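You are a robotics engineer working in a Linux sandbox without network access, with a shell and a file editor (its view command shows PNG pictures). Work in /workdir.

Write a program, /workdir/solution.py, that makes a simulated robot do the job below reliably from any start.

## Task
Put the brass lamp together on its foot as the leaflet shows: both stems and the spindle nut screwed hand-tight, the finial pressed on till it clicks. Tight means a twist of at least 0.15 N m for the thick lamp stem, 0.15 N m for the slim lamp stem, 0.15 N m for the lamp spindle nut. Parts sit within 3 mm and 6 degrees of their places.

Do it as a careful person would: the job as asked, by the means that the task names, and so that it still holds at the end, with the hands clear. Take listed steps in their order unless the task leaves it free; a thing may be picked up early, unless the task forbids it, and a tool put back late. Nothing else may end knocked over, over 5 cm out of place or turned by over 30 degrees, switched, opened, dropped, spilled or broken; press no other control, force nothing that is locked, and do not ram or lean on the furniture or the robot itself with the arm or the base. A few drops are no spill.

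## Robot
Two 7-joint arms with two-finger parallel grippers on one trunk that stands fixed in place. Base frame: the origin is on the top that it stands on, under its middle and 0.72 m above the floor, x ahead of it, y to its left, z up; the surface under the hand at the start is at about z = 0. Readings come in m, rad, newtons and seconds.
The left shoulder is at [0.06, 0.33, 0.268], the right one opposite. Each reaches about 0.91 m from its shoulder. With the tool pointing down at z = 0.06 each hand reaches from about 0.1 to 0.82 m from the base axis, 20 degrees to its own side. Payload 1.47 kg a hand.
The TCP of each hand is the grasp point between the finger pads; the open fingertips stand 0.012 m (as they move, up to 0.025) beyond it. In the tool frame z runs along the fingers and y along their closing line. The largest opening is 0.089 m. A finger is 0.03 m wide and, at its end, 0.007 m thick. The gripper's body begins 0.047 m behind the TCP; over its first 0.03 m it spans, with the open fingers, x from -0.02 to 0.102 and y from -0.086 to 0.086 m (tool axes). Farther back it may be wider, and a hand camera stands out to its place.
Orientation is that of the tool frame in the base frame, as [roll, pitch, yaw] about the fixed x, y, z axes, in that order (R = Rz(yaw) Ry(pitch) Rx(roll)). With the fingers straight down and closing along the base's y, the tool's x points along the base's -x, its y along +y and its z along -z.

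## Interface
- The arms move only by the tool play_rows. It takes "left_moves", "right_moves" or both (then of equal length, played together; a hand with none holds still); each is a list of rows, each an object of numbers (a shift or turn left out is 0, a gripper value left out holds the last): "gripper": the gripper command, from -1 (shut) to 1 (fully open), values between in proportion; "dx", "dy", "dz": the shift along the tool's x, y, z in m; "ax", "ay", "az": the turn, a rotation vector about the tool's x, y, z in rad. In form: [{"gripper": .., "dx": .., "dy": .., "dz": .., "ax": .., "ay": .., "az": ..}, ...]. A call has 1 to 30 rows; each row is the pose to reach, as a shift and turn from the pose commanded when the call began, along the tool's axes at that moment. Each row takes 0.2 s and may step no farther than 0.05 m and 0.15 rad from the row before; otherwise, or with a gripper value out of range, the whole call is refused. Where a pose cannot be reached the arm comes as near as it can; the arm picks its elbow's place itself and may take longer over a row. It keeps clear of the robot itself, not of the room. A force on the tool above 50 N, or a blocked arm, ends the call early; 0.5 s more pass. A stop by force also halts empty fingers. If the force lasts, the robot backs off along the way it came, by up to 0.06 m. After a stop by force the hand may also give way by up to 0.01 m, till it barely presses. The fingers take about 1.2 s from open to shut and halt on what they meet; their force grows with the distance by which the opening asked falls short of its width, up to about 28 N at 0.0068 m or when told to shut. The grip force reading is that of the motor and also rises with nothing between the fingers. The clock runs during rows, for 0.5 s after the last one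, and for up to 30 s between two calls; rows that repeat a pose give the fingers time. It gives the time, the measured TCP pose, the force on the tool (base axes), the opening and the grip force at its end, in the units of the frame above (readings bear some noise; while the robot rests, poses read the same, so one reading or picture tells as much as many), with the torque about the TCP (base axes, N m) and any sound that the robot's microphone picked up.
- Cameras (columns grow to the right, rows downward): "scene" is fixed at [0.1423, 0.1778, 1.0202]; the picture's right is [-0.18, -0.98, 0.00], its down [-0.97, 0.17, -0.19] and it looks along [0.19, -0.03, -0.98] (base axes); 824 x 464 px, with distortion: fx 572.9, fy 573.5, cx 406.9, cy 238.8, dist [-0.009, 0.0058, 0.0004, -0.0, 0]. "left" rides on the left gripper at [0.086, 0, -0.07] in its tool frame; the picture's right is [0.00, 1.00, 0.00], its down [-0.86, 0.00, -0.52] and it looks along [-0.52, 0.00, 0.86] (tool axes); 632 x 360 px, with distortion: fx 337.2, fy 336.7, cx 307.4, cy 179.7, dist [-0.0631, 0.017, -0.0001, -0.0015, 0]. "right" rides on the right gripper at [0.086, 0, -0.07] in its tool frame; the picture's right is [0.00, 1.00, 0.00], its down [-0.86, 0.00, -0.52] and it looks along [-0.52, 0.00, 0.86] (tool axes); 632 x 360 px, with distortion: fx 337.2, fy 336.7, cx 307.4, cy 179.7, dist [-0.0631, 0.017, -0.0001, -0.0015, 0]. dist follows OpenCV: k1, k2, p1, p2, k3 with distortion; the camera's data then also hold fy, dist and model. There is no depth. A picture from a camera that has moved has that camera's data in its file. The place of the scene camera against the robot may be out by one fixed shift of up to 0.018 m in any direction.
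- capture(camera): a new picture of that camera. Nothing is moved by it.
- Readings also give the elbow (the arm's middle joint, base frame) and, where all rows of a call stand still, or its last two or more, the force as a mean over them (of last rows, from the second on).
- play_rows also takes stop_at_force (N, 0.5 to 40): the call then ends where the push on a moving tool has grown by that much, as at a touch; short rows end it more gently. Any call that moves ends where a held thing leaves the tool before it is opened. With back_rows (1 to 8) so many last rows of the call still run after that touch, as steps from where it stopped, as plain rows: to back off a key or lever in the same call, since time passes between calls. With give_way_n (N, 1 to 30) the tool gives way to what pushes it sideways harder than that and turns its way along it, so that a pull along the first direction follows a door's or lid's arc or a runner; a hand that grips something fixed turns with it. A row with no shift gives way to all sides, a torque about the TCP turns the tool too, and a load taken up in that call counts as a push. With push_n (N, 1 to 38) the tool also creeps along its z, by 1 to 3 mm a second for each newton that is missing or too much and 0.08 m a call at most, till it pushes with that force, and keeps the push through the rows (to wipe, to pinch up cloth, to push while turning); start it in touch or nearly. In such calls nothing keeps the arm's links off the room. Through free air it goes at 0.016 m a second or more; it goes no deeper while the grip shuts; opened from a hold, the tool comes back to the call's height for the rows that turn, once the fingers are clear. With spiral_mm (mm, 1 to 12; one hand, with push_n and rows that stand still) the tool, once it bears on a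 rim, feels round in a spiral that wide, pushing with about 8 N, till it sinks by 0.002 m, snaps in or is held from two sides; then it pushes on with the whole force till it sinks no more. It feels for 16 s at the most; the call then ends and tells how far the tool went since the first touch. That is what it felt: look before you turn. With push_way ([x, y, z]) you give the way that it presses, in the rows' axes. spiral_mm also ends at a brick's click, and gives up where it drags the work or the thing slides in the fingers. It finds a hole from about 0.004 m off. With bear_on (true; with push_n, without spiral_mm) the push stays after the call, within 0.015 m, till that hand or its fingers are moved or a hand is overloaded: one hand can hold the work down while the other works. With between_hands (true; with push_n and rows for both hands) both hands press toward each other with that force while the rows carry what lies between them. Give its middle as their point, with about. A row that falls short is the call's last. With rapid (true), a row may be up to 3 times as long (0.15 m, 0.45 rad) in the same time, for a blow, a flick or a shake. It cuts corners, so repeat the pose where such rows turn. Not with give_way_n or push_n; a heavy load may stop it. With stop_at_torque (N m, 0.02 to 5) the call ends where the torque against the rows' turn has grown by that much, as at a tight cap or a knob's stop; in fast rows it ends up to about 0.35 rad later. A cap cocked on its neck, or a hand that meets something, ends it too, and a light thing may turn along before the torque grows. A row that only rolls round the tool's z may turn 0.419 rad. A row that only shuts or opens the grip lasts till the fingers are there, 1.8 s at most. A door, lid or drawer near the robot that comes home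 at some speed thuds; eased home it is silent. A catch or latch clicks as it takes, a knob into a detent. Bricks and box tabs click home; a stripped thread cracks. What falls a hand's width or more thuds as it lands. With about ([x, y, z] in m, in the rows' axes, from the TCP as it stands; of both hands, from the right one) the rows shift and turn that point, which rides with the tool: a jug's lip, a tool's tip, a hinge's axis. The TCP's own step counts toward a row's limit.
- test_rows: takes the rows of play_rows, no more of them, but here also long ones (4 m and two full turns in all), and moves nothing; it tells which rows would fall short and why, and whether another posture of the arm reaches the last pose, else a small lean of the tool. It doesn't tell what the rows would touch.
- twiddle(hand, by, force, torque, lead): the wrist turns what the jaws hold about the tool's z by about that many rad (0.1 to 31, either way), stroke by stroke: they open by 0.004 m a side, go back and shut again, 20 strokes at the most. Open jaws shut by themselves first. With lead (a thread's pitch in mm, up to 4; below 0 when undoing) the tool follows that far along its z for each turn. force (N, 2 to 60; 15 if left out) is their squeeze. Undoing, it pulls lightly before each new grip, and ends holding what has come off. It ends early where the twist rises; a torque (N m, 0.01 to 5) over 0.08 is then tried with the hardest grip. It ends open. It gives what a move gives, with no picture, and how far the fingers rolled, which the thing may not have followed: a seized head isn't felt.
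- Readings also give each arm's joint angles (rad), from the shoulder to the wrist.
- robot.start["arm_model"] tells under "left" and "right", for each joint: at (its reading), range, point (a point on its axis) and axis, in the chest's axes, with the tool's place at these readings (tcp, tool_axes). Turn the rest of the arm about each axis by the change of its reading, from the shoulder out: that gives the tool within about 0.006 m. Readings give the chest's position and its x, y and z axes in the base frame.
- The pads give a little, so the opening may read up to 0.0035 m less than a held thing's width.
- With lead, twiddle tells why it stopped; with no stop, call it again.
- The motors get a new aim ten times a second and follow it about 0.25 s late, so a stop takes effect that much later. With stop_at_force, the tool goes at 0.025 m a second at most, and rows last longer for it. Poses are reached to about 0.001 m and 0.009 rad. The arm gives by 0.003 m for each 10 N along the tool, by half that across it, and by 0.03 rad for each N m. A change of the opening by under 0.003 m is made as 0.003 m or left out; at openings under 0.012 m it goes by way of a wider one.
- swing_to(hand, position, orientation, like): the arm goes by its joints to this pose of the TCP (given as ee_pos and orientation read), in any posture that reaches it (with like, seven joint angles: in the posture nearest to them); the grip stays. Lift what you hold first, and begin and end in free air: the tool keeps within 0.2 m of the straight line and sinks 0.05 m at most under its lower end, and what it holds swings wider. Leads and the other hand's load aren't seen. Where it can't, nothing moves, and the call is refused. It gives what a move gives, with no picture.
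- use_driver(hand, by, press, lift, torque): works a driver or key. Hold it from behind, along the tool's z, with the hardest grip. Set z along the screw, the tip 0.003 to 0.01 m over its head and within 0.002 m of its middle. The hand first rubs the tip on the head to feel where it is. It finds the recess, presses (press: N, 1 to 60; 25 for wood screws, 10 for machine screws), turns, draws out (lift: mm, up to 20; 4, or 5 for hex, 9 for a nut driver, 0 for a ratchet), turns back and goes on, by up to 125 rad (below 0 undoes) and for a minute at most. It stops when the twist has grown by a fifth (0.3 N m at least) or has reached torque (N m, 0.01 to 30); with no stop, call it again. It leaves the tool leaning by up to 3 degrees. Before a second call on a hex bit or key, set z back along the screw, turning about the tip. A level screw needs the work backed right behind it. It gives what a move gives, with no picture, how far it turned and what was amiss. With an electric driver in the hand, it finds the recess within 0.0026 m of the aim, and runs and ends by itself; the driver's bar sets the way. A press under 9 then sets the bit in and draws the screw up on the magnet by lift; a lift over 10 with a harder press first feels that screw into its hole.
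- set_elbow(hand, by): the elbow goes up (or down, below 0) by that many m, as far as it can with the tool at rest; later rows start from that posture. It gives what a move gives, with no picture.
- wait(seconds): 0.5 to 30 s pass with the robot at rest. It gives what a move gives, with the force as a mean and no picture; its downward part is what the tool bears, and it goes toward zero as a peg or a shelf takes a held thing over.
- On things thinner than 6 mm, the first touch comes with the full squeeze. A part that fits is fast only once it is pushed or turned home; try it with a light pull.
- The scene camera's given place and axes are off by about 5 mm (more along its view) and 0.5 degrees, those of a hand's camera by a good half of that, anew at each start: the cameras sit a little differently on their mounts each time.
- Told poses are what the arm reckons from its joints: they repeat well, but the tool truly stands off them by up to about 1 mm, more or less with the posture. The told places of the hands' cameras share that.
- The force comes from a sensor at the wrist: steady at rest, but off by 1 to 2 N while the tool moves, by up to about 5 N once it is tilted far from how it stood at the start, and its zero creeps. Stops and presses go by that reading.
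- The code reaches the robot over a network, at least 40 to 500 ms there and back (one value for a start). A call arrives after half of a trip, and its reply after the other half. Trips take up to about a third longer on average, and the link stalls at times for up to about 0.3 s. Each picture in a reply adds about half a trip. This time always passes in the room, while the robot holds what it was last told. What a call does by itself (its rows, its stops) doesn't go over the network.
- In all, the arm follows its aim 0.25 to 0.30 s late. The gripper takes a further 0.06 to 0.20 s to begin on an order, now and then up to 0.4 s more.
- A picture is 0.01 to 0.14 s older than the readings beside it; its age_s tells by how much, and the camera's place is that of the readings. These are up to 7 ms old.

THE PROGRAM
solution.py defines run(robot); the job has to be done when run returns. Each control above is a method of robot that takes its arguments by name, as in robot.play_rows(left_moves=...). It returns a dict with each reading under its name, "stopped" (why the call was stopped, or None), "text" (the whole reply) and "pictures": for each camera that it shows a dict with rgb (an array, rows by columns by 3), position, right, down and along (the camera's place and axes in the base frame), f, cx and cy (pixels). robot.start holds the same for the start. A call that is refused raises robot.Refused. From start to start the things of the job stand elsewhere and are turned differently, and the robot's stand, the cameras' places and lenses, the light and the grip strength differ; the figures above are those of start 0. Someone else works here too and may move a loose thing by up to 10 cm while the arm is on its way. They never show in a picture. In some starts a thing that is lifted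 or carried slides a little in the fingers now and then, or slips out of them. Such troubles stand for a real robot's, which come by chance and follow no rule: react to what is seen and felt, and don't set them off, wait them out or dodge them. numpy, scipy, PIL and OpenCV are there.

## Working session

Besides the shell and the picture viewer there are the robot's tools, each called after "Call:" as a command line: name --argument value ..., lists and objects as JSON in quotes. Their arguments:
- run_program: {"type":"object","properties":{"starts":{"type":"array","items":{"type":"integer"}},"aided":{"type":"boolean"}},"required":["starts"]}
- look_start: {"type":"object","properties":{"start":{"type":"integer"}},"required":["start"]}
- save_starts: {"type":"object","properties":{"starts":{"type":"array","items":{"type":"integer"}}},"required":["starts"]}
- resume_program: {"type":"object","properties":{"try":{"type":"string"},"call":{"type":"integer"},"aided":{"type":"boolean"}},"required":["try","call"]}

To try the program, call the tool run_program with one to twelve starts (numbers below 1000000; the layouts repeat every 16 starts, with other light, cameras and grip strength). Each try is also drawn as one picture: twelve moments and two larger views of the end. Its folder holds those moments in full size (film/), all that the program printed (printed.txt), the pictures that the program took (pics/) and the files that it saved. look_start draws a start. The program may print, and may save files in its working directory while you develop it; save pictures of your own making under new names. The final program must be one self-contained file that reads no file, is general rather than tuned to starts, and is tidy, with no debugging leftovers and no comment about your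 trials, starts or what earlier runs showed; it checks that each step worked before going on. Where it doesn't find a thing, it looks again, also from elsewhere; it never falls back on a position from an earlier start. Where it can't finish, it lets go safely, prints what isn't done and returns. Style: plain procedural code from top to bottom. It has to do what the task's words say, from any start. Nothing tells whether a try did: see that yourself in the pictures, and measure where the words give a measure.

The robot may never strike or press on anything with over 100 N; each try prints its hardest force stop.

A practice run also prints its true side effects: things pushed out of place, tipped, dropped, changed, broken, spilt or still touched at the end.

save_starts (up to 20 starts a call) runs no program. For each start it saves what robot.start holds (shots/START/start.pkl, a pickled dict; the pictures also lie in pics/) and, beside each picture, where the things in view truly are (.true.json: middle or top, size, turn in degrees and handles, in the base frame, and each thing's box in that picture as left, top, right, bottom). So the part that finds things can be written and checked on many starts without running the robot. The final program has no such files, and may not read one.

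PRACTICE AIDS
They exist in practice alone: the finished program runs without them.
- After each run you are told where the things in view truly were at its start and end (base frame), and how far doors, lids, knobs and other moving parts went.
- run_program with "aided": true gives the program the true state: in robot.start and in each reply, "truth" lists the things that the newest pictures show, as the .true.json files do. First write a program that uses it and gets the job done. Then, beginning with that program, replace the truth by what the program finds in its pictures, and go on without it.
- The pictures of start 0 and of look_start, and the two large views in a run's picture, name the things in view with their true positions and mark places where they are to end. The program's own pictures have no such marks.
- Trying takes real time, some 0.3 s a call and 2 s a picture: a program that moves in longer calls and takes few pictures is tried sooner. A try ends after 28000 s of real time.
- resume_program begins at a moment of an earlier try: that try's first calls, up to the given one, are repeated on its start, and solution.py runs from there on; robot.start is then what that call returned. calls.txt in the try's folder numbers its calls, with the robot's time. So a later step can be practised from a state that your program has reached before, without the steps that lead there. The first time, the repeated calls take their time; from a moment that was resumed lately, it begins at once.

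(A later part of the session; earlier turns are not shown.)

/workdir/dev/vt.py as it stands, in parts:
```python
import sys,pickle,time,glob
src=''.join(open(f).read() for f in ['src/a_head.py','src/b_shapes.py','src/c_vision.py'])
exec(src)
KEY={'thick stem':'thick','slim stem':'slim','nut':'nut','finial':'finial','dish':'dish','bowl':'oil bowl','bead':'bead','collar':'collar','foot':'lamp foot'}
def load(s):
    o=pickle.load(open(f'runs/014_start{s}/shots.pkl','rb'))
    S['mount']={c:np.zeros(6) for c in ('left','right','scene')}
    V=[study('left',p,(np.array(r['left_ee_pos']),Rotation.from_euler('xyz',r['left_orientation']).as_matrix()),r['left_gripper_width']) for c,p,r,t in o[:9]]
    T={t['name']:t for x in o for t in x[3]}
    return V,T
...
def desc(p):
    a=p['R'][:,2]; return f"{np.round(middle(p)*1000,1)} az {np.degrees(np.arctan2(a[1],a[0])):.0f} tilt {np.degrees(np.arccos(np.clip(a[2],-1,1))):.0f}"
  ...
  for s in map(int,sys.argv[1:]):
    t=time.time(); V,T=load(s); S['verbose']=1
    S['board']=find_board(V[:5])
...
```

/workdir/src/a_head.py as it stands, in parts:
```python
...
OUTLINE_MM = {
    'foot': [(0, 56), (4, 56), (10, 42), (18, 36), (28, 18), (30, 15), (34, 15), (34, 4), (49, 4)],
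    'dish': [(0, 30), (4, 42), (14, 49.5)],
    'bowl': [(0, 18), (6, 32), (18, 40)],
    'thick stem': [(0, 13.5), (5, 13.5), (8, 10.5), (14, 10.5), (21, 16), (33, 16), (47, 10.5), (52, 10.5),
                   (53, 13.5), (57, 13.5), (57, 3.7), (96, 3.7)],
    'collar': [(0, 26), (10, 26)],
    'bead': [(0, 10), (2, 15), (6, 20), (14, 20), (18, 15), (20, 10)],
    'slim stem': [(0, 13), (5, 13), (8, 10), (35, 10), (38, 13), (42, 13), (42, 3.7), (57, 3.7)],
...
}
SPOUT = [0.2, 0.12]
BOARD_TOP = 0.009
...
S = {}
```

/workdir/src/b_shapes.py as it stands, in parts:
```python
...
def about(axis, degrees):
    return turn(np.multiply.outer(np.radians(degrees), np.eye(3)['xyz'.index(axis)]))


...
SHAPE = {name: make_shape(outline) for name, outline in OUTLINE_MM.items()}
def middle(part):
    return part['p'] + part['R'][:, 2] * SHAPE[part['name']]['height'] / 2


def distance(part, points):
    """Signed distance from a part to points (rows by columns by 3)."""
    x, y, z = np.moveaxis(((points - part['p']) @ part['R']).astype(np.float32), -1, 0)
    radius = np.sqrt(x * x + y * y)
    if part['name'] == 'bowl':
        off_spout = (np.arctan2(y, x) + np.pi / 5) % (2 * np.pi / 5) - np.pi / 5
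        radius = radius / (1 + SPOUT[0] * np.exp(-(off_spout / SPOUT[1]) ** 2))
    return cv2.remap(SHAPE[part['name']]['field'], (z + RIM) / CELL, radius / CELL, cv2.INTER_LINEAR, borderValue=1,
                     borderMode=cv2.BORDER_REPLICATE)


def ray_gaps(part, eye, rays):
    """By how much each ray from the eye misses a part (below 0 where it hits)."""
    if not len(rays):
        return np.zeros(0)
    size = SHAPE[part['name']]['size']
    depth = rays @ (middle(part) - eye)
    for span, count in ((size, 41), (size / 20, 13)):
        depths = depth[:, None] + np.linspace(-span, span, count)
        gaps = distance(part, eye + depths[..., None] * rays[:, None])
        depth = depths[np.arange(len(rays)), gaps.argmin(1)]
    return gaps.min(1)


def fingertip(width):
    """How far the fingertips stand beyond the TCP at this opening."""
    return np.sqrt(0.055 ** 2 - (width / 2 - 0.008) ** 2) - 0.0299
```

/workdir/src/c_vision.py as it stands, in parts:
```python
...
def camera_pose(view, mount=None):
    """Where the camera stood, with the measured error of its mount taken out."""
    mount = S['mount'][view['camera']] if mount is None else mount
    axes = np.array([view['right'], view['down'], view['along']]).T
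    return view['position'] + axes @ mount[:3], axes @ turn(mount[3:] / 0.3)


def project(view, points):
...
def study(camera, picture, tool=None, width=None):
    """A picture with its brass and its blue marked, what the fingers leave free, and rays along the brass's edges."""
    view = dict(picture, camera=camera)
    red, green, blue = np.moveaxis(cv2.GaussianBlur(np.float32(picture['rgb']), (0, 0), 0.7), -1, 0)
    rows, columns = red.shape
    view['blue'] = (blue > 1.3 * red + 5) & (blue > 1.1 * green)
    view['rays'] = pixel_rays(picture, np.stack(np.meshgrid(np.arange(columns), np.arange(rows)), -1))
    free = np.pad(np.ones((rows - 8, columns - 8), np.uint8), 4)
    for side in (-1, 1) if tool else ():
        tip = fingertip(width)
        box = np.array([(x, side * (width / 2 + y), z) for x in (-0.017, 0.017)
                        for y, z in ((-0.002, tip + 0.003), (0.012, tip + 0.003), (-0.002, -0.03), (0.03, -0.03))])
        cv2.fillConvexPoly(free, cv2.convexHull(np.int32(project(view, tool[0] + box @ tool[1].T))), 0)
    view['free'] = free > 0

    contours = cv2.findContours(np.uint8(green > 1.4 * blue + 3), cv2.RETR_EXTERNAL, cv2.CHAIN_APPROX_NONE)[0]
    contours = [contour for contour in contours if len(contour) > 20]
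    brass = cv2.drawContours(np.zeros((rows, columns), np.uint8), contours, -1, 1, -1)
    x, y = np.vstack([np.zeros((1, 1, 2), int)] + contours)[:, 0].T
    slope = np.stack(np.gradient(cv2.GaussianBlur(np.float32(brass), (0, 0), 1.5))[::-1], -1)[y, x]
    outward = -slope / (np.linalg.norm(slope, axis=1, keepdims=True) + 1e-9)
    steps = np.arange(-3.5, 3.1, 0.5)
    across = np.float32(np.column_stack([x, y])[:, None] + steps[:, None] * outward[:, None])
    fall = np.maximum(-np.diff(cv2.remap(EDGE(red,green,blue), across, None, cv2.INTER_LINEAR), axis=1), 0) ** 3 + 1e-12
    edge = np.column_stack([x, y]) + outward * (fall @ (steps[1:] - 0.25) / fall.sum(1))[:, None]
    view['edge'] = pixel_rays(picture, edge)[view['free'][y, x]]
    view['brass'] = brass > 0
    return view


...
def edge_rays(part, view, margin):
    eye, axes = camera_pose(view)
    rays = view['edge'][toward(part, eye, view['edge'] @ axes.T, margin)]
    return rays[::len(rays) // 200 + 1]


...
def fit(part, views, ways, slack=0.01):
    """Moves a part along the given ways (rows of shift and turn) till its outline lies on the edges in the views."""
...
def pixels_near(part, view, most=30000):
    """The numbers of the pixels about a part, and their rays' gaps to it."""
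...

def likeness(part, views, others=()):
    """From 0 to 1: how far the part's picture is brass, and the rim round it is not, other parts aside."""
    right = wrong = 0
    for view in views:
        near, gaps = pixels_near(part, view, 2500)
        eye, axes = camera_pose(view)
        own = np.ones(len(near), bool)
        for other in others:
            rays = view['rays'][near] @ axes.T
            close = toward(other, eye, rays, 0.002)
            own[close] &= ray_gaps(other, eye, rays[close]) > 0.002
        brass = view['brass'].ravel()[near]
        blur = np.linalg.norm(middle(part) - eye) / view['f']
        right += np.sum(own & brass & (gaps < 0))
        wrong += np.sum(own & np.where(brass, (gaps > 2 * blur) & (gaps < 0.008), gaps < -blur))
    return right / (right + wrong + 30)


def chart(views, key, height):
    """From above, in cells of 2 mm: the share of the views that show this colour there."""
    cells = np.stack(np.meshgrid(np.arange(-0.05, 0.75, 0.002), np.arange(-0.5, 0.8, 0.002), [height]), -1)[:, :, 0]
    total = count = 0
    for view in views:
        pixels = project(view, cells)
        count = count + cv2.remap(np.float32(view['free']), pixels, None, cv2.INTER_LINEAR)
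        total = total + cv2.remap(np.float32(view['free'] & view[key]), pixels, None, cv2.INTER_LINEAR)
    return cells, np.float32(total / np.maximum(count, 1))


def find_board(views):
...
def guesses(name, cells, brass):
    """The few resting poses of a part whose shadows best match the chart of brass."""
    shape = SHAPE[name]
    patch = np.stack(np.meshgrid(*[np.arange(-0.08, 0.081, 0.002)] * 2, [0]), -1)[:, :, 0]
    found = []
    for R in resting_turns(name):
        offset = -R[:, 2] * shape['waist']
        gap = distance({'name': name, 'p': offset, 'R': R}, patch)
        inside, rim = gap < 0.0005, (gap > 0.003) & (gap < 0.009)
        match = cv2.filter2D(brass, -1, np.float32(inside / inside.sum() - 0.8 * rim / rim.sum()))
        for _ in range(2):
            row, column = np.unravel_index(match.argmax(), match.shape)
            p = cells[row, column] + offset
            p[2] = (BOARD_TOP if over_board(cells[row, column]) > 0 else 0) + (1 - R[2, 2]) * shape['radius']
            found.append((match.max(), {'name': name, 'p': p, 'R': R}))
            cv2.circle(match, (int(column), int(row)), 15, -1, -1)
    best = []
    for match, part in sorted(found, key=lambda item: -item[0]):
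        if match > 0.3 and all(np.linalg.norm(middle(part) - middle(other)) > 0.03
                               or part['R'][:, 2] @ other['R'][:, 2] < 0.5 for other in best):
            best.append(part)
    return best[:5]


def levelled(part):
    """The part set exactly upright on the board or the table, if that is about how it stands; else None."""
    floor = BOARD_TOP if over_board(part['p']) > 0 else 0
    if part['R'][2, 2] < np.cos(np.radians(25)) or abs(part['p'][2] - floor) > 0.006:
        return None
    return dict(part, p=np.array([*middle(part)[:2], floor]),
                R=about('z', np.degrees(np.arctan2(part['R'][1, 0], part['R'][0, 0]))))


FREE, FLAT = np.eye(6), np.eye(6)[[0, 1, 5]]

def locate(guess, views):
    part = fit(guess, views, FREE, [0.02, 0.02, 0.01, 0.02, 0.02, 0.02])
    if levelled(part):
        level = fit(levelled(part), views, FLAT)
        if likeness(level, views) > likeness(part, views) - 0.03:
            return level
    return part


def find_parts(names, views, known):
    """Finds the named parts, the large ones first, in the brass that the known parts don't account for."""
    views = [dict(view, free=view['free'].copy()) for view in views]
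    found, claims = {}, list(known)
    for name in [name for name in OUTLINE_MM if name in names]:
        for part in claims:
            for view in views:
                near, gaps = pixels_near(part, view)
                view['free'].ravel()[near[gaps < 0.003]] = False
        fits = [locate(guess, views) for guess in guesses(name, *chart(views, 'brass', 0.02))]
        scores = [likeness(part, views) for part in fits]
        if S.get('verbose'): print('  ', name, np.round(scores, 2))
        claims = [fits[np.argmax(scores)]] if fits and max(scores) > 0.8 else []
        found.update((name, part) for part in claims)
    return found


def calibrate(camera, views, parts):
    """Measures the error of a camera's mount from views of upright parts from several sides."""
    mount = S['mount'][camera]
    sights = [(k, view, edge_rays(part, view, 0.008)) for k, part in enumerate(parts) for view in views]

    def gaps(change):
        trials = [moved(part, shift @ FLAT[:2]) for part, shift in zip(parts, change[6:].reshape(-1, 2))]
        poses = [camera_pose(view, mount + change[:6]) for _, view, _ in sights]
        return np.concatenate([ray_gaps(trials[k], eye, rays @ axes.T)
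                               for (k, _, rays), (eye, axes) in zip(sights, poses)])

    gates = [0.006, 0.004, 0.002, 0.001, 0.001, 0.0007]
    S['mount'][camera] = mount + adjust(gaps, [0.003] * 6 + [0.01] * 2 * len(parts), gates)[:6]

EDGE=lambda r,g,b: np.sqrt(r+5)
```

View /workdir/pics/z.png

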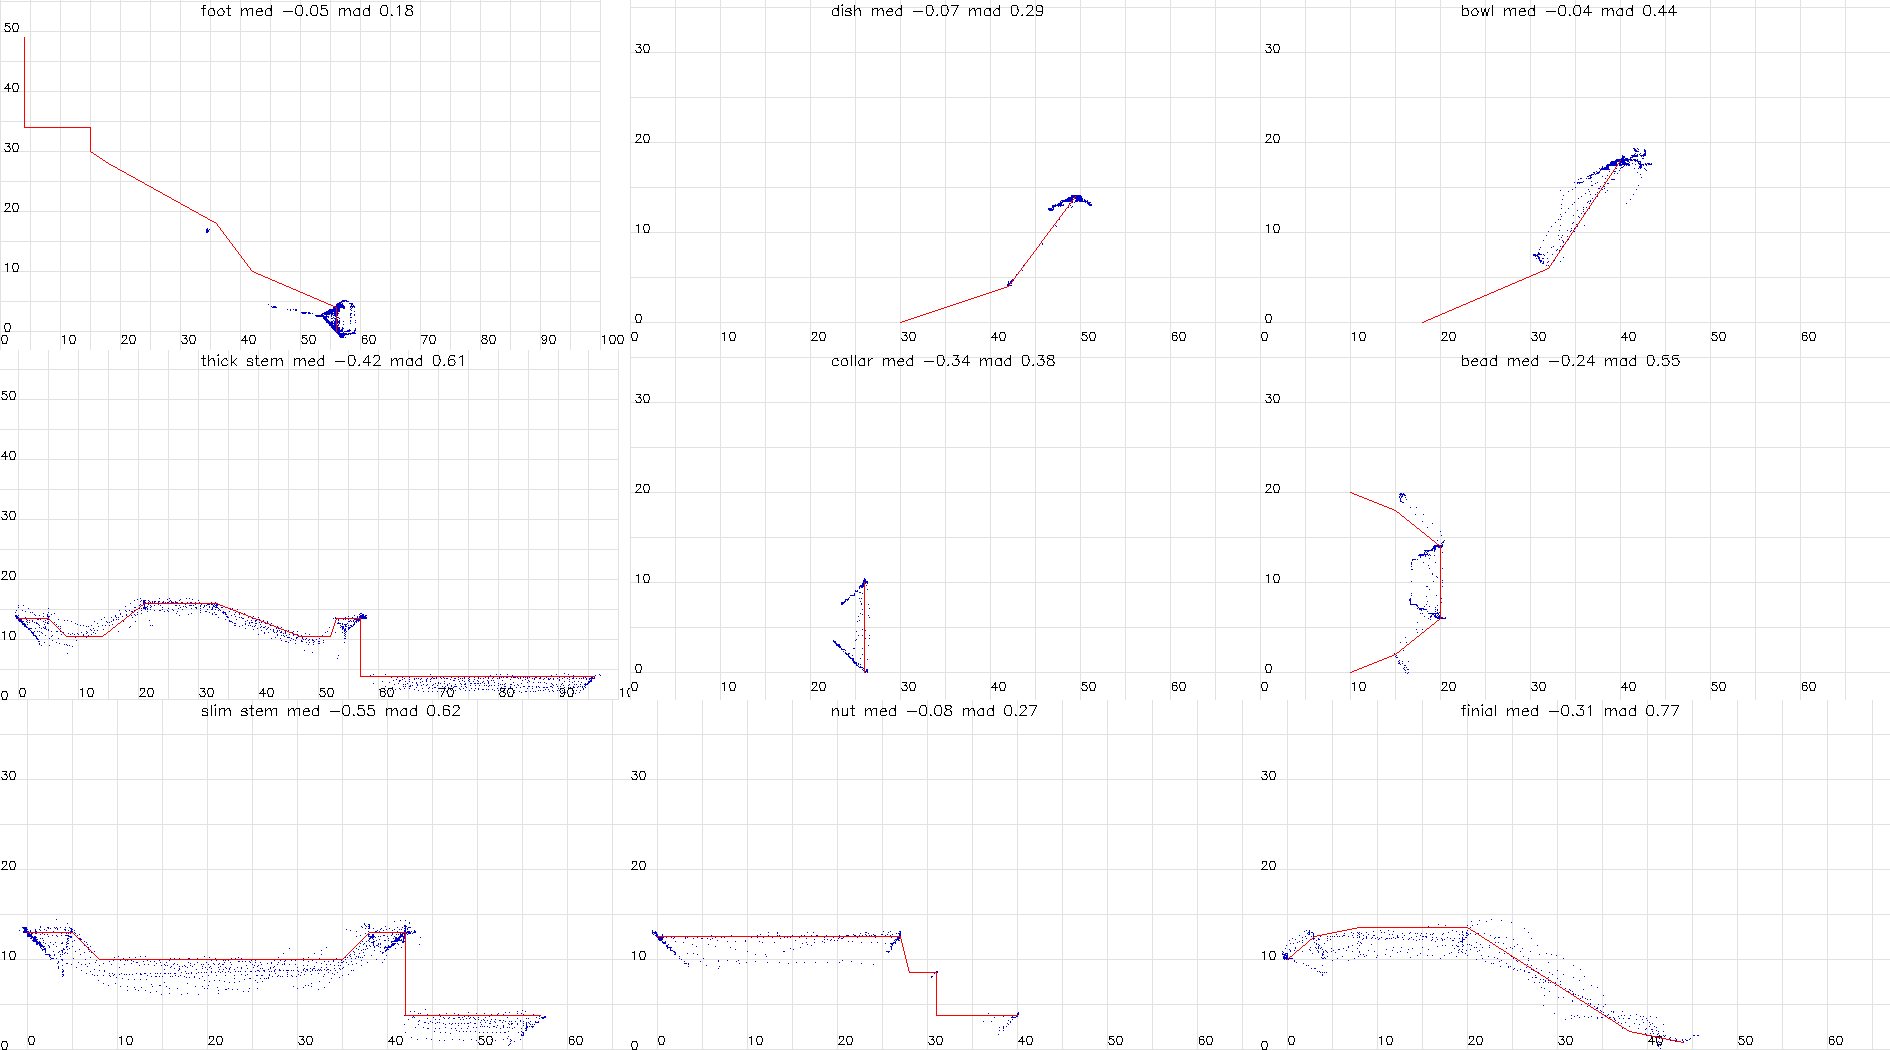

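```bash
cd /workdir; cat > dev/t2.py <<'E'
exec(open('dev/vt.py').read().split("if __name__")[0])
V,T=load(12); S['board']=find_board(V[:5]); F=find_parts(['foot','dish'],V[:5],[]); calibrate('left',V,list(F.values()))
F=find_parts(list(OUTLINE_MM),V[:5],[])
ims=[]
for n,k in (('slim stem',7),('collar',7),('finial',5),('nut',5),('slim stem',0),('finial',3)):
    v=V[k]; c=project(v,middle(F[n])[None])[0]; h=48 if k>4 else 24; z=150/h
    M=np.float32([[z,0,150-z*c[0]],[0,z,150-z*c[1]]])
    w=lambda a:cv2.warpAffine(a,M,(300,300),flags=cv2.INTER_CUBIC)
    rgb=np.float32(v['rgb']); im=w(np.uint8(255*(rgb[:,:,::-1]/255)**0.5))
    eye,axes=camera_pose(v)
    for x,y in project(v,eye+v['edge']@axes.T): cv2.circle(im,(int(150+z*(x-c[0])+.5),int(150+z*(y-c[1])+.5)),1,(255,0,255))
    b=cv2.GaussianBlur(rgb,(0,0),0.7)
    y=np.uint8(np.clip(128+250*(b[...,1]-b[...,2])/(b[...,1]+b[...,2]+10),0,255))
    y2=np.uint8(np.clip(128+250*(b[...,0]-b[...,2])/(b[...,0]+b[...,2]+10),0,255))
    ims.append(np.vstack([im,cv2.cvtColor(w(y),cv2.COLOR_GRAY2BGR),cv2.cvtColor(w(y2),cv2.COLOR_GRAY2BGR)]))
cv2.imwrite('pics/z.png',np.hstack(ims))
E
python3 dev/t2.py
```

```text
(no output)
```

View /workdir/pics/z.png

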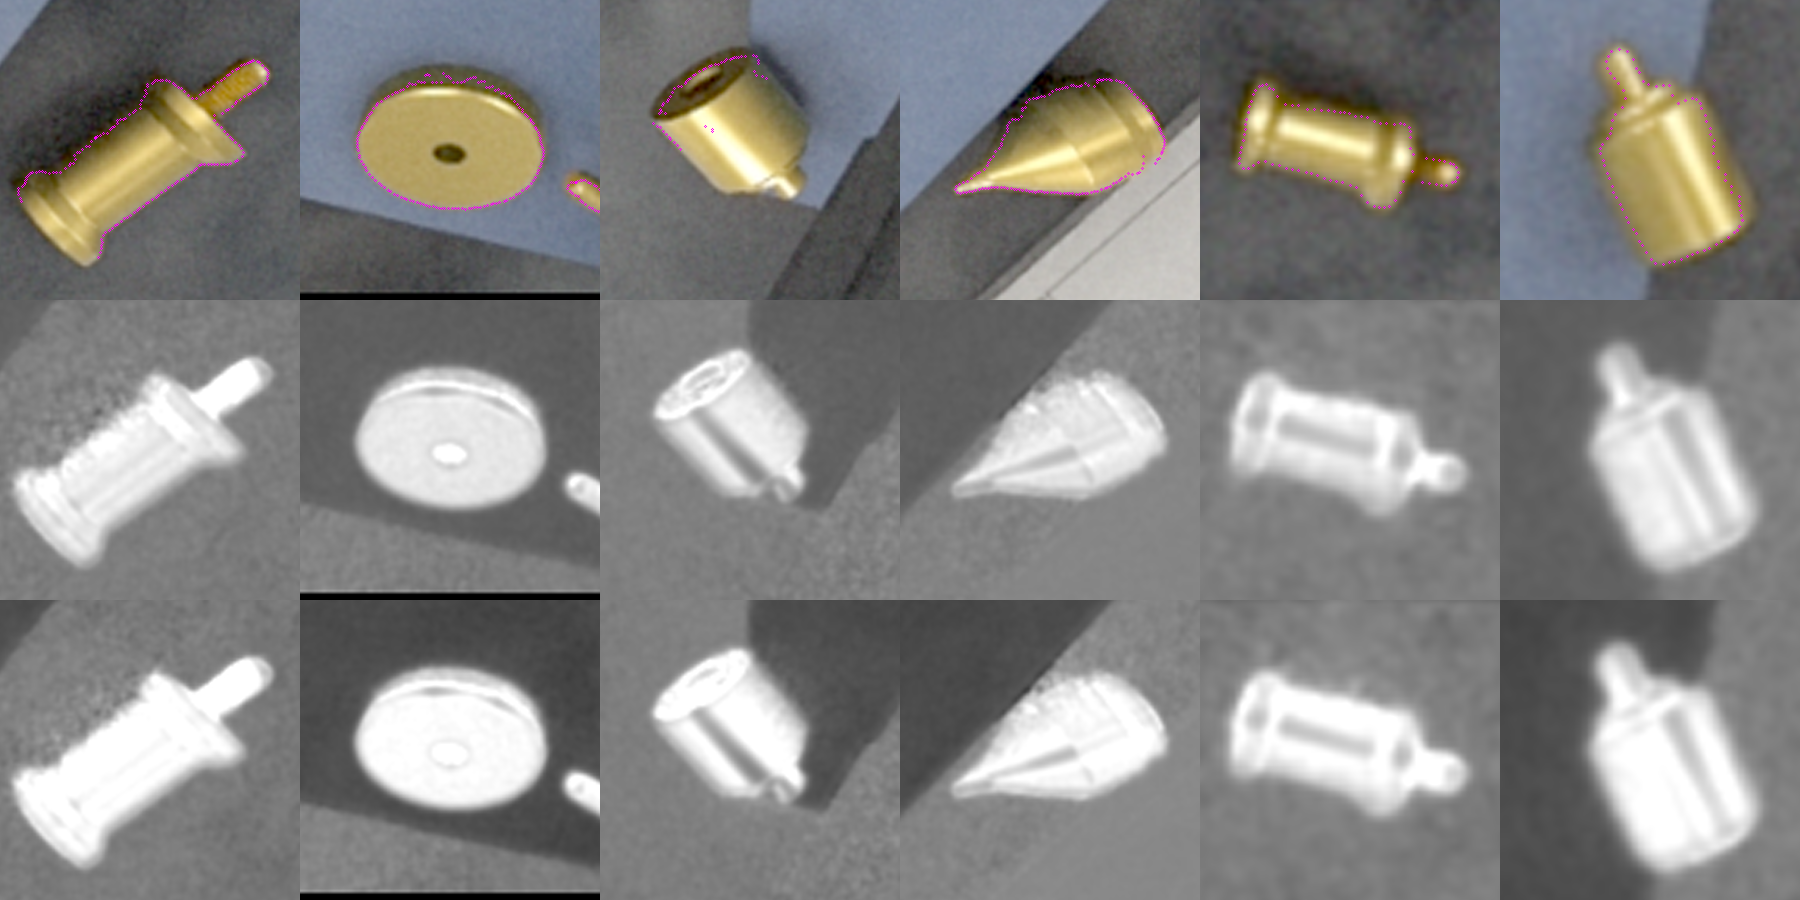

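```bash
cd /workdir; python3 - <<'E'
s=open('src/c_vision.py').read()
s=s.replace("\nEDGE=lambda r,g,b: np.sqrt(r+5)\n","")
s=s.replace("""    contours = cv2.findContours(np.uint8(green > 1.4 * blue + 3), cv2""","""    yellow = (red + green - 2 * blue) / (red + green + 2 * blue + S.get('c',40))
    contours = cv2.findContours(np.uint8(yellow > S.get('th',0.2)), cv2""")
s=s.replace("EDGE(red,green,blue)","yellow").replace("np.arange(-3.5, 3.1, 0.5)","np.arange(-3, 3.1, 0.5)")
s=s.replace("(fall @ (steps[1:] - 0.25) / fall.sum(1))","(fall @ (steps[1:] - 0.25 - S.get('in',0)) / fall.sum(1))")
a=s.index("def likeness"); b=s.index("def chart")
s=s[:a]+'''def likeness(part, views):
    """From 0 to 1: how far the part's picture is brass, times how closely the edges about it follow its outline."""
    filled, followed = [], []
    for view in views:
        near, gaps = pixels_near(part, view, 1000)
        filled += list(view['brass'].ravel()[near[gaps < 0]])
        eye, axes = camera_pose(view)
        gaps = ray_gaps(part, eye, edge_rays(part, view, 0.005) @ axes.T)
        blur = 0.0005 + np.linalg.norm(middle(part) - eye) / view['f']
        followed += list(np.exp(-(gaps[gaps < 0.005] / blur) ** 2))
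    return np.sum(filled) / (len(filled) + 3) * np.sum(followed) / (len(followed) + 3)


'''+s[b:]
a=s.index("def find_parts"); b=s.index("def calibrate")
s=s[:a]+'''def without(view, parts):
    """The view with the pictures of these parts blanked out."""
    view = dict(view, free=view['free'].copy())
    eye, axes = camera_pose(view)
    for part in parts:
        near, gaps = pixels_near(part, view, 250000)
        view['free'].ravel()[near[gaps < 0.002]] = False
        view['edge'] = view['edge'][ray_gaps(part, eye, view['edge'] @ axes.T) > 0.002]
    return view


def find_parts(names, views):
    """Tries the named parts on the brass in the views; each bit of brass goes to the part that is most like it."""
    cells, brass = chart(views, 'brass', 0.02)
    fits = [locate(guess, views) for name in names for guess in guesses(name, cells, brass)]
    found = {}
    for score, part in sorted(((likeness(part, views), part) for part in fits), key=lambda item: -item[0]):
        apart = all(distance(other, middle(part)[None, None]) > 0.002 for other in found.values())
        if S.get('verbose') and score > 0.45: print(f"{part['name'][:5]}{'*' if apart and part['name'] not in found else ''}{middle(part)[0]*100:.0f},{middle(part)[1]*100:.0f}:{score:.2f}",end=' ')
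        if score > 0.5 and apart and part['name'] not in found:
            found[part['name']] = part
    return found


'''+s[b:]
s=s.replace("return best[:5]","return best[:8]").replace("if match > 0.3 and","if match > max(0.3, 0.6 * max(found, key=lambda item: item[0])[0]) and")
s=s.replace("likeness(part, views) - 0.03","likeness(part, views) - 0.05")
s=s.replace("""        return np.zeros(0)
""","""        return np.zeros(0)
""")
s=s.replace("""        tip = fingertip(width)
        box = np.array([(x, side * (width / 2 + y), z) for x in (-0.017, 0.017)
                        for y, z in ((-0.002, tip + 0.003), (0.012, tip + 0.003), (-0.002, -0.03), (0.03, -0.03))])""","""        tip = fingertip(width) + 0.002
        box = np.array([(x, side * (width / 2 + y), z) for x in (-0.017, 0.017)
                        for y, z in ((-0.002, tip), (0.009, tip), (-0.002, -0.03), (0.022, -0.03))])""")
open('src/c_vision.py','w').write(s)
s=open('src/b_shapes.py').read()
s=s.replace(" borderValue=1,","")
open('src/b_shapes.py','w').write(s)
s=open('src/a_head.py').read()
s=s.replace("SPOUT = [0.2, 0.12]","SPOUT = [0.18, 0.125]").replace("(18, 40)]","(16.5, 39.7), (18, 39.7)]").replace("(0, 30), (4, 42), (14, 49.5)","(0, 25), (5, 41), (12.5, 49.3), (14, 49.3)").replace("(0, 10), (2, 15), (6, 20), (14, 20), (18, 15), (20, 10)","(0, 12), (2, 16.5), (6, 20), (14, 20), (18, 16.5), (20, 12)")
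open('src/a_head.py','w').write(s)
for f in ('dev/vt.py','dev/prof.py','dev/t2.py'):
    s=open(f).read().replace("V[:5],[])","V[:5])"); open(f,'w').write(s)
E
cat > dev/t3.py <<'E'
exec(open('dev/vt.py').read().split("if __name__")[0])
F0={}
for c,th,inn in [(20,0.22,0),(60,0.17,0),(120,0.13,0),(240,0.1,0)]:
  S.update(c=c,th=th); S['in']=inn; res=[]; err=[]
  for s in (0,5,12):
    V,T=load(s); S['board']=find_board(V[:5])
    if s not in F0:
        F=find_parts(['foot','dish'],V[:5]); calibrate('left',V,list(F.values())); F0[s]=find_parts(list(OUTLINE_MM),V[:5]),S['mount']['left']
    F,S['mount']['left']=F0[s]; calibrate('left',V,[F['foot'],F['dish']])
    for n,p in F.items():
        p=locate(p,V)
        for v in V:
            eye,axes=camera_pose(v); g=ray_gaps(p,eye,edge_rays(p,v,0.005)@axes.T); d=np.linalg.norm(eye-p['p'])
            res+=[(x/d*337,d,SHAPE[n]['radius']) for x in g[abs(g)<0.004]]
        tr=[v for k,v in T.items() if KEY[n] in k]
        if tr: err.append((middle(p)-tr[0]['centre'])*1000)
  r=np.array(res); err=np.array(err)
  print(c,[(round(np.median(r[k,0]),2),round(np.median(abs(r[k,0]-np.median(r[k,0]))),2)) for k in ((r[:,1]<0.3)&(r[:,2]>0.03),(r[:,1]<0.3)&(r[:,2]<0.03),(r[:,1]>0.3)&(r[:,2]>0.03),(r[:,1]>0.3)&(r[:,2]<0.03))],err.mean(0).round(2),err.std(0).round(2))
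E
python3 dev/t3.py
```

```text
20 [(np.float64(0.05), np.float64(0.28)), (np.float64(-0.41), np.float64(0.66)), (np.float64(0.08), np.float64(0.33)), (np.float64(-0.07), np.float64(0.39))] [ 0.12  0.79 -2.12] [1.25 1.24 4.52]
60 [(np.float64(0.01), np.float64(0.27)), (np.float64(-0.46), np.float64(0.72)), (np.float64(0.15), np.float64(0.31)), (np.float64(-0.12), np.float64(0.38))] [ 0.08  0.76 -2.13] [1.21 1.24 4.58]
120 [(np.float64(-0.03), np.float64(0.25)), (np.float64(-0.5), np.float64(0.74)), (np.float64(0.19), np.float64(0.32)), (np.float64(-0.2), np.float64(0.36))] [ 0.1   0.76 -2.16] [1.16 1.26 4.65]
240 [(np.float64(-0.09), np.float64(0.25)), (np.float64(-0.62), np.float64(0.78)), (np.float64(0.21), np.float64(0.34)), (np.float64(-0.29), np.float64(0.38))] [ 0.12  0.79 -2.16] [1.16 1.33 4.72]
```

```bash
cd /workdir; sed -i "s/S.get('c',40)/40/; s/S.get('th',0.2)/0.19/; s/ - S.get('in',0)//" src/c_vision.py; sed -i "s/t=time.time(); V,T=load(s); S\['verbose'\]=1/t=time.time(); V,T=load(s); S['verbose']=0/; s/    F=find_parts(list(OUTLINE_MM),V\[:5\]); print/    S['verbose']=1; F=find_parts(list(OUTLINE_MM),V[:5]); print/" dev/vt.py; python3 dev/vt.py 0 5 12
```

```text
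0 mount [-0.8  0.8 -1.2  1.  -1.3 -0.6] [0.34100002 0.176      0.        ] [0.172      0.21699999] 0.0
colla*31,34:0.91 bowl*45,9:0.89 dish*40,30:0.88 bead*21,32:0.84 foot*30,18:0.82 finia*54,33:0.82 nut*15,23:0.78 thick*30,1:0.75 slim *17,15:0.74 finia15,23:0.70 nut16,24:0.65 finia54,34:0.65 nut54,33:0.64 bead21,32:0.64 bowl40,31:0.64 slim 16,16:0.64 finia15,23:0.63 nut54,34:0.61 thick34,-0:0.59 bead15,23:0.58 bead15,23:0.58 finia16,24:0.58 finia54,34:0.58 bowl31,19:0.56 nut54,34:0.53 bead54,33:0.52 bead54,33:0.52 nut21,32:0.52 finia21,32:0.51 colla60,4:0.51 nut20,32:0.48 slim 32,1:0.47 finia21,32:0.45 slim 32,1:0.45 nut21,32:0.45 times 1.2218708992004395 0.6142001152038574 7.502452373504639
  collar     [307.2 335.5  22.6] az 175 tilt 7 | err (array([0.2, 0.5, 8.6]), 0.0, 0)
  bowl       [445.8  89.6  22.4] az 83 tilt 3 | err (array([-3.2, -1.4,  4.4]), 233.0, 0)
  dish       [404.2 304.2  22.5] az -90 tilt 4 | err (array([-0.8,  1.2,  6.5]), -77.0, 0)
  bead       [209.9 319.6  26.4] az 173 tilt 10 | err (array([0.9, 0.6, 7.4]), 34.0, 0)
  foot       [301.3 176.2  41.8] az 156 tilt 1 | err (array([-0.7,  1.2,  7.8]), 0.0, 0)
  finial     [544.9 328.3  16.9] az -59 tilt 107 | err (array([-1.1,  0.3,  6.9]), 146.0, 115)
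  nut        [150.5 228.7  19.9] az -133 tilt 87 | err (array([0.5, 0.7, 7.9]), 226.0, 90)
  thick stem [304.1   9.7  31.8] az 165 tilt 88 | err (array([-0.9,  1.7,  6.8]), 166.0, 90)
  slim stem  [170.5 148.8  24.7] az -54 tilt 78 | err (array([-0.5,  2.8,  5.7]), 171.0, 76)
5 mount [ 0.7 -3.4  6.6 -4.7 -1.  -2.3] [0.34400001 0.22400001 0.        ] [0.16900001 0.215     ] 0.0
colla*33,36:0.91 bead*19,41:0.88 dish*45,36:0.88 bead19,41:0.84 bead19,41:0.84 slim *14,24:0.82 thick*45,0:0.82 foot*30,22:0.77 nut*17,18:0.73 thick46,-3:0.70 bowl*51,13:0.67 finia*42,26:0.67 finia20,40:0.66 nut18,17:0.62 finia42,25:0.61 finia17,18:0.61 nut19,40:0.58 nut42,26:0.58 bead18,18:0.56 finia19,41:0.56 bead18,18:0.56 nut19,40:0.54 nut42,25:0.54 finia17,18:0.54 thick20,40:0.52 nut20,41:0.51 finia19,40:0.49 finia18,17:0.49 slim 46,-1:0.49 nut19,40:0.48 bead42,25:0.47 bead42,25:0.46 times 1.9929866790771484 0.5586800575256348 6.9095540046691895
  collar     [329.1 357.9   5.7] az 70 tilt 5 | err (array([ 1.1,  0.9, -8.3]), 234.0, 0)
  bead       [190.6 406.4  12.6] az 154 tilt 4 | err (array([ 0.6,  0.4, -6.4]), 202.0, 0)
  dish       [451.7 362.9   6.9] az -94 tilt 2 | err (array([ 1.7,  0.9, -9.1]), 137.0, 0)
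  slim stem  [135.1 237.8   3.5] az -47 tilt 91 | err (array([-1.9,  0.8, -9.5]), -48.0, 90)
  thick stem [446.6   4.7  10.8] az 113 tilt 80 | err (array([  2.6,  -3.3, -11.2]), 84.0, 80)
  foot       [304.  224.7  28.2] az 13 tilt 1 | err (array([ 2. , -0.3, -5.8]), 0.0, 0)
  nut        [173.1 179.2  13.9] az 136 tilt 89 | err (array([-0.9, -0.8, -7.1]), 150.0, 93)
  bowl       [505.4 132.    9.1] az -174 tilt 4 | err (array([ 3.4,  4. , -8.9]), 83.0, 0)
  finial     [418.6 256.3  11.1] az 127 tilt 86 | err (array([  2.6,  -0.7, -10.9]), -54.0, 90)
12 mount [ 1.7 -5.5 -2.  -2.4  0.8 -1.5] [0.34299999 0.226      0.        ] [0.17000001 0.215     ] 0.0
colla*29,39:0.92 bead*21,28:0.88 bowl*46,9:0.86 dish*40,37:0.85 thick*21,40:0.84 nut*18,5:0.84 slim *13,21:0.81 foot*30,23:0.77 slim 13,23:0.73 finia18,5:0.69 bead18,6:0.68 bead18,6:0.68 thick17,41:0.68 finia*53,22:0.68 nut17,6:0.66 nut53,22:0.65 bead13,23:0.62 slim 18,41:0.59 finia53,23:0.56 finia54,23:0.55 nut53,23:0.54 finia18,6:0.53 finia17,6:0.53 finia20,28:0.52 thick49,8:0.51 bead53,22:0.51 nut20,28:0.51 bead53,22:0.51 bead18,71:0.50 bead18,71:0.48 colla60,10:0.47 nut21,27:0.47 nut21,28:0.45 nut21,28:0.45 times 2.8211781978607178 0.5570106506347656 7.24528694152832
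  collar     [288.1 389.2  14.6] az 118 tilt 5 | err (array([0.1, 1.2, 0.6]), 0.0, 0)
  bead       [206.  279.8  18.3] az 160 tilt 9 | err (array([-0. ,  0.8, -0.7]), -74.0, 0)
  bowl       [462.5  87.5  15. ] az 105 tilt 4 | err (array([-1.5, -1.5, -3. ]), 239.0, 0)
  dish       [400.8 372.1  16. ] az 0 tilt 0 | err (array([-0.2,  2.1,  0. ]), 70.0, 0)
  thick stem [209.6 396.9  23.8] az -21 tilt 91 | err (array([-1.4,  1.9, -1.2]), 69.0, 90)
  nut        [180.1  53.9  21.8] az -51 tilt 89 | err (array([ 0.1,  1.9, -0.2]), 38.0, 90)
  slim stem  [130.  214.4  15.1] az -108 tilt 91 | err (array([2. , 0.4, 2.1]), 163.0, 90)
  foot       [301.6 226.   33.5] az 0 tilt 0 | err (array([-0.4,  1. , -0.5]), 0.0, 0)
  finial     [525.6 220.6  13.8] az -126 tilt 88 | err (array([-0.4,  2.6, -0.2]), -33.0, 90)
```

```bash
cd /workdir; python3 - <<'E'
s=open('src/c_vision.py').read()
s=s.replace("""    mount = S['mount'][camera]
    sights""","""    mount = S['mount'][camera]
    parts = [stood(part, BOARD_TOP) for part in parts]
    sights""")
s=s.replace('''def levelled(part):''','''def stood(part, floor):
    """The part set exactly upright at this height."""
    return dict(part, p=np.array([*middle(part)[:2], floor]),
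                R=about('z', np.degrees(np.arctan2(part['R'][1, 0], part['R'][0, 0]))))


def levelled(part):''')
s=s.replace('''    return dict(part, p=np.array([*middle(part)[:2], floor]),
                R=about('z', np.degrees(np.arctan2(part['R'][1, 0], part['R'][0, 0]))))


FREE''','''    return stood(part, floor)


FREE''')
open('src/c_vision.py','w').write(s)
E
cat > dev/t4.py <<'E'
exec(open('dev/vt.py').read().split("if __name__")[0])
sys.path.insert(0,'dev'); 
ims=[]
for s,n in ((5,'finial'),(7,'finial'),(14,'finial'),(10,'finial'),(8,'slim stem'),(10,'thick stem')):
    V,T=load(s); S['board']=find_board(V[:5]); F=find_parts(['foot','dish'],V[:5]); calibrate('left',V,list(F.values()))
    tr=[v for k,v in T.items() if KEY[n] in k][0]; c=np.array(tr['centre']); az=np.radians(tr['yaw']+90)
    for off in (0,np.pi/2,np.pi,-np.pi/2):
        R=about('z',np.degrees(az+off))@about('y',90); p={'name':n,'R':R,'p':c-R[:,2]*SHAPE[n]['height']/2}
        p=fit(p,V,np.eye(6)[[0,1,5]],0.002); print(s,n,round(np.degrees(off)),round(likeness(p,V),2),end='; ')
        if off==0 or likeness(p,V)>likeness(best,V): best=p
    p=best; a=p['R'][:,2]; print(np.round(S['mount']['left']*1000,1),desc(p))
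    def q(v):
        w=v['position']-c; d=np.linalg.norm(w); return d*(1+2*abs(w@a)/d)+(likeness(p,[v])<0.4)+(len(pixels_near(p,v)[0])<300)
    v=min(V,key=q); w=camera_pose(v)[0]-c; b=np.cross(a,w); b/=np.linalg.norm(b)
    Z=9 if n!='thick stem' else 5.5
    g=np.stack(np.meshgrid((np.arange(620)/Z-5)/1000,(np.arange(360)-180)/Z/1000),-1)
    m=project(v,p['p']+g[...,:1]*a+g[...,1:]*b)
    im=cv2.remap(np.uint8(255*(v['rgb'][:,:,::-1]/255)**0.55),m,None,cv2.INTER_CUBIC)
    for sg in (1,-1): cv2.polylines(im,[np.int32([((x+5)*Z,180+sg*r*Z) for x,r in OUTLINE_MM[n]])],False,(0,0,255))
    for x in range(0,100,5): cv2.putText(im,str(x),(int((x+5)*Z)-4,20),0,0.4,(0,255,255)); cv2.line(im,(int((x+5)*Z),25),(int((x+5)*Z),50),(255,255,255))
    ims.append(im)
cv2.imwrite('pics/z.png',np.vstack([np.hstack(ims[:3]),np.hstack(ims[3:])]))
E
python3 dev/t4.py
```

```text
5 finial 0 0.21; 5 finial 90 0.14; 5 finial 180 0.52; 5 finial -90 0.13; [ 0.4  1.1  1.6 -3.1 -0.8 -2.1] [416.3 256.6  22. ] az 128 tilt 90
7 finial 0 0.38; 7 finial 90 0.3; 7 finial 180 0.31; 7 finial -90 0.6; [ 0.3  1.1  3.1 -3.1  1.1 -3.2] [413.  351.4  23. ] az -126 tilt 90
14 finial 0 0.23; 14 finial 90 0.34; 14 finial 180 0.21; 14 finial -90 0.68; [-1.2 -3.5  7.2 -2.5  1.1 -0.8] [508. 264.  23.] az -128 tilt 90
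10 finial 0 0.19; 10 finial 90 0.33; 10 finial 180 0.2; 10 finial -90 0.62; [ 1.3 -2.1  0.5 -2.1  0.2  1.5] [509.3 335.9  23. ] az 3 tilt 90
8 slim stem 0 0.31; 8 slim stem 90 0.1; 8 slim stem 180 0.57; 8 slim stem -90 0.15; [ 1.6 -0.6  0.5 -2.   0.7  0. ] [247.5 127.5  22. ] az -32 tilt 90
10 thick stem 0 0.06; 10 thick stem 90 0.16; 10 thick stem 180 0.11; 10 thick stem -90 0.74; [ 1.3 -2.1  0.5 -2.1  0.2  1.5] [202.6 269.4  25. ] az 85 tilt 90
```

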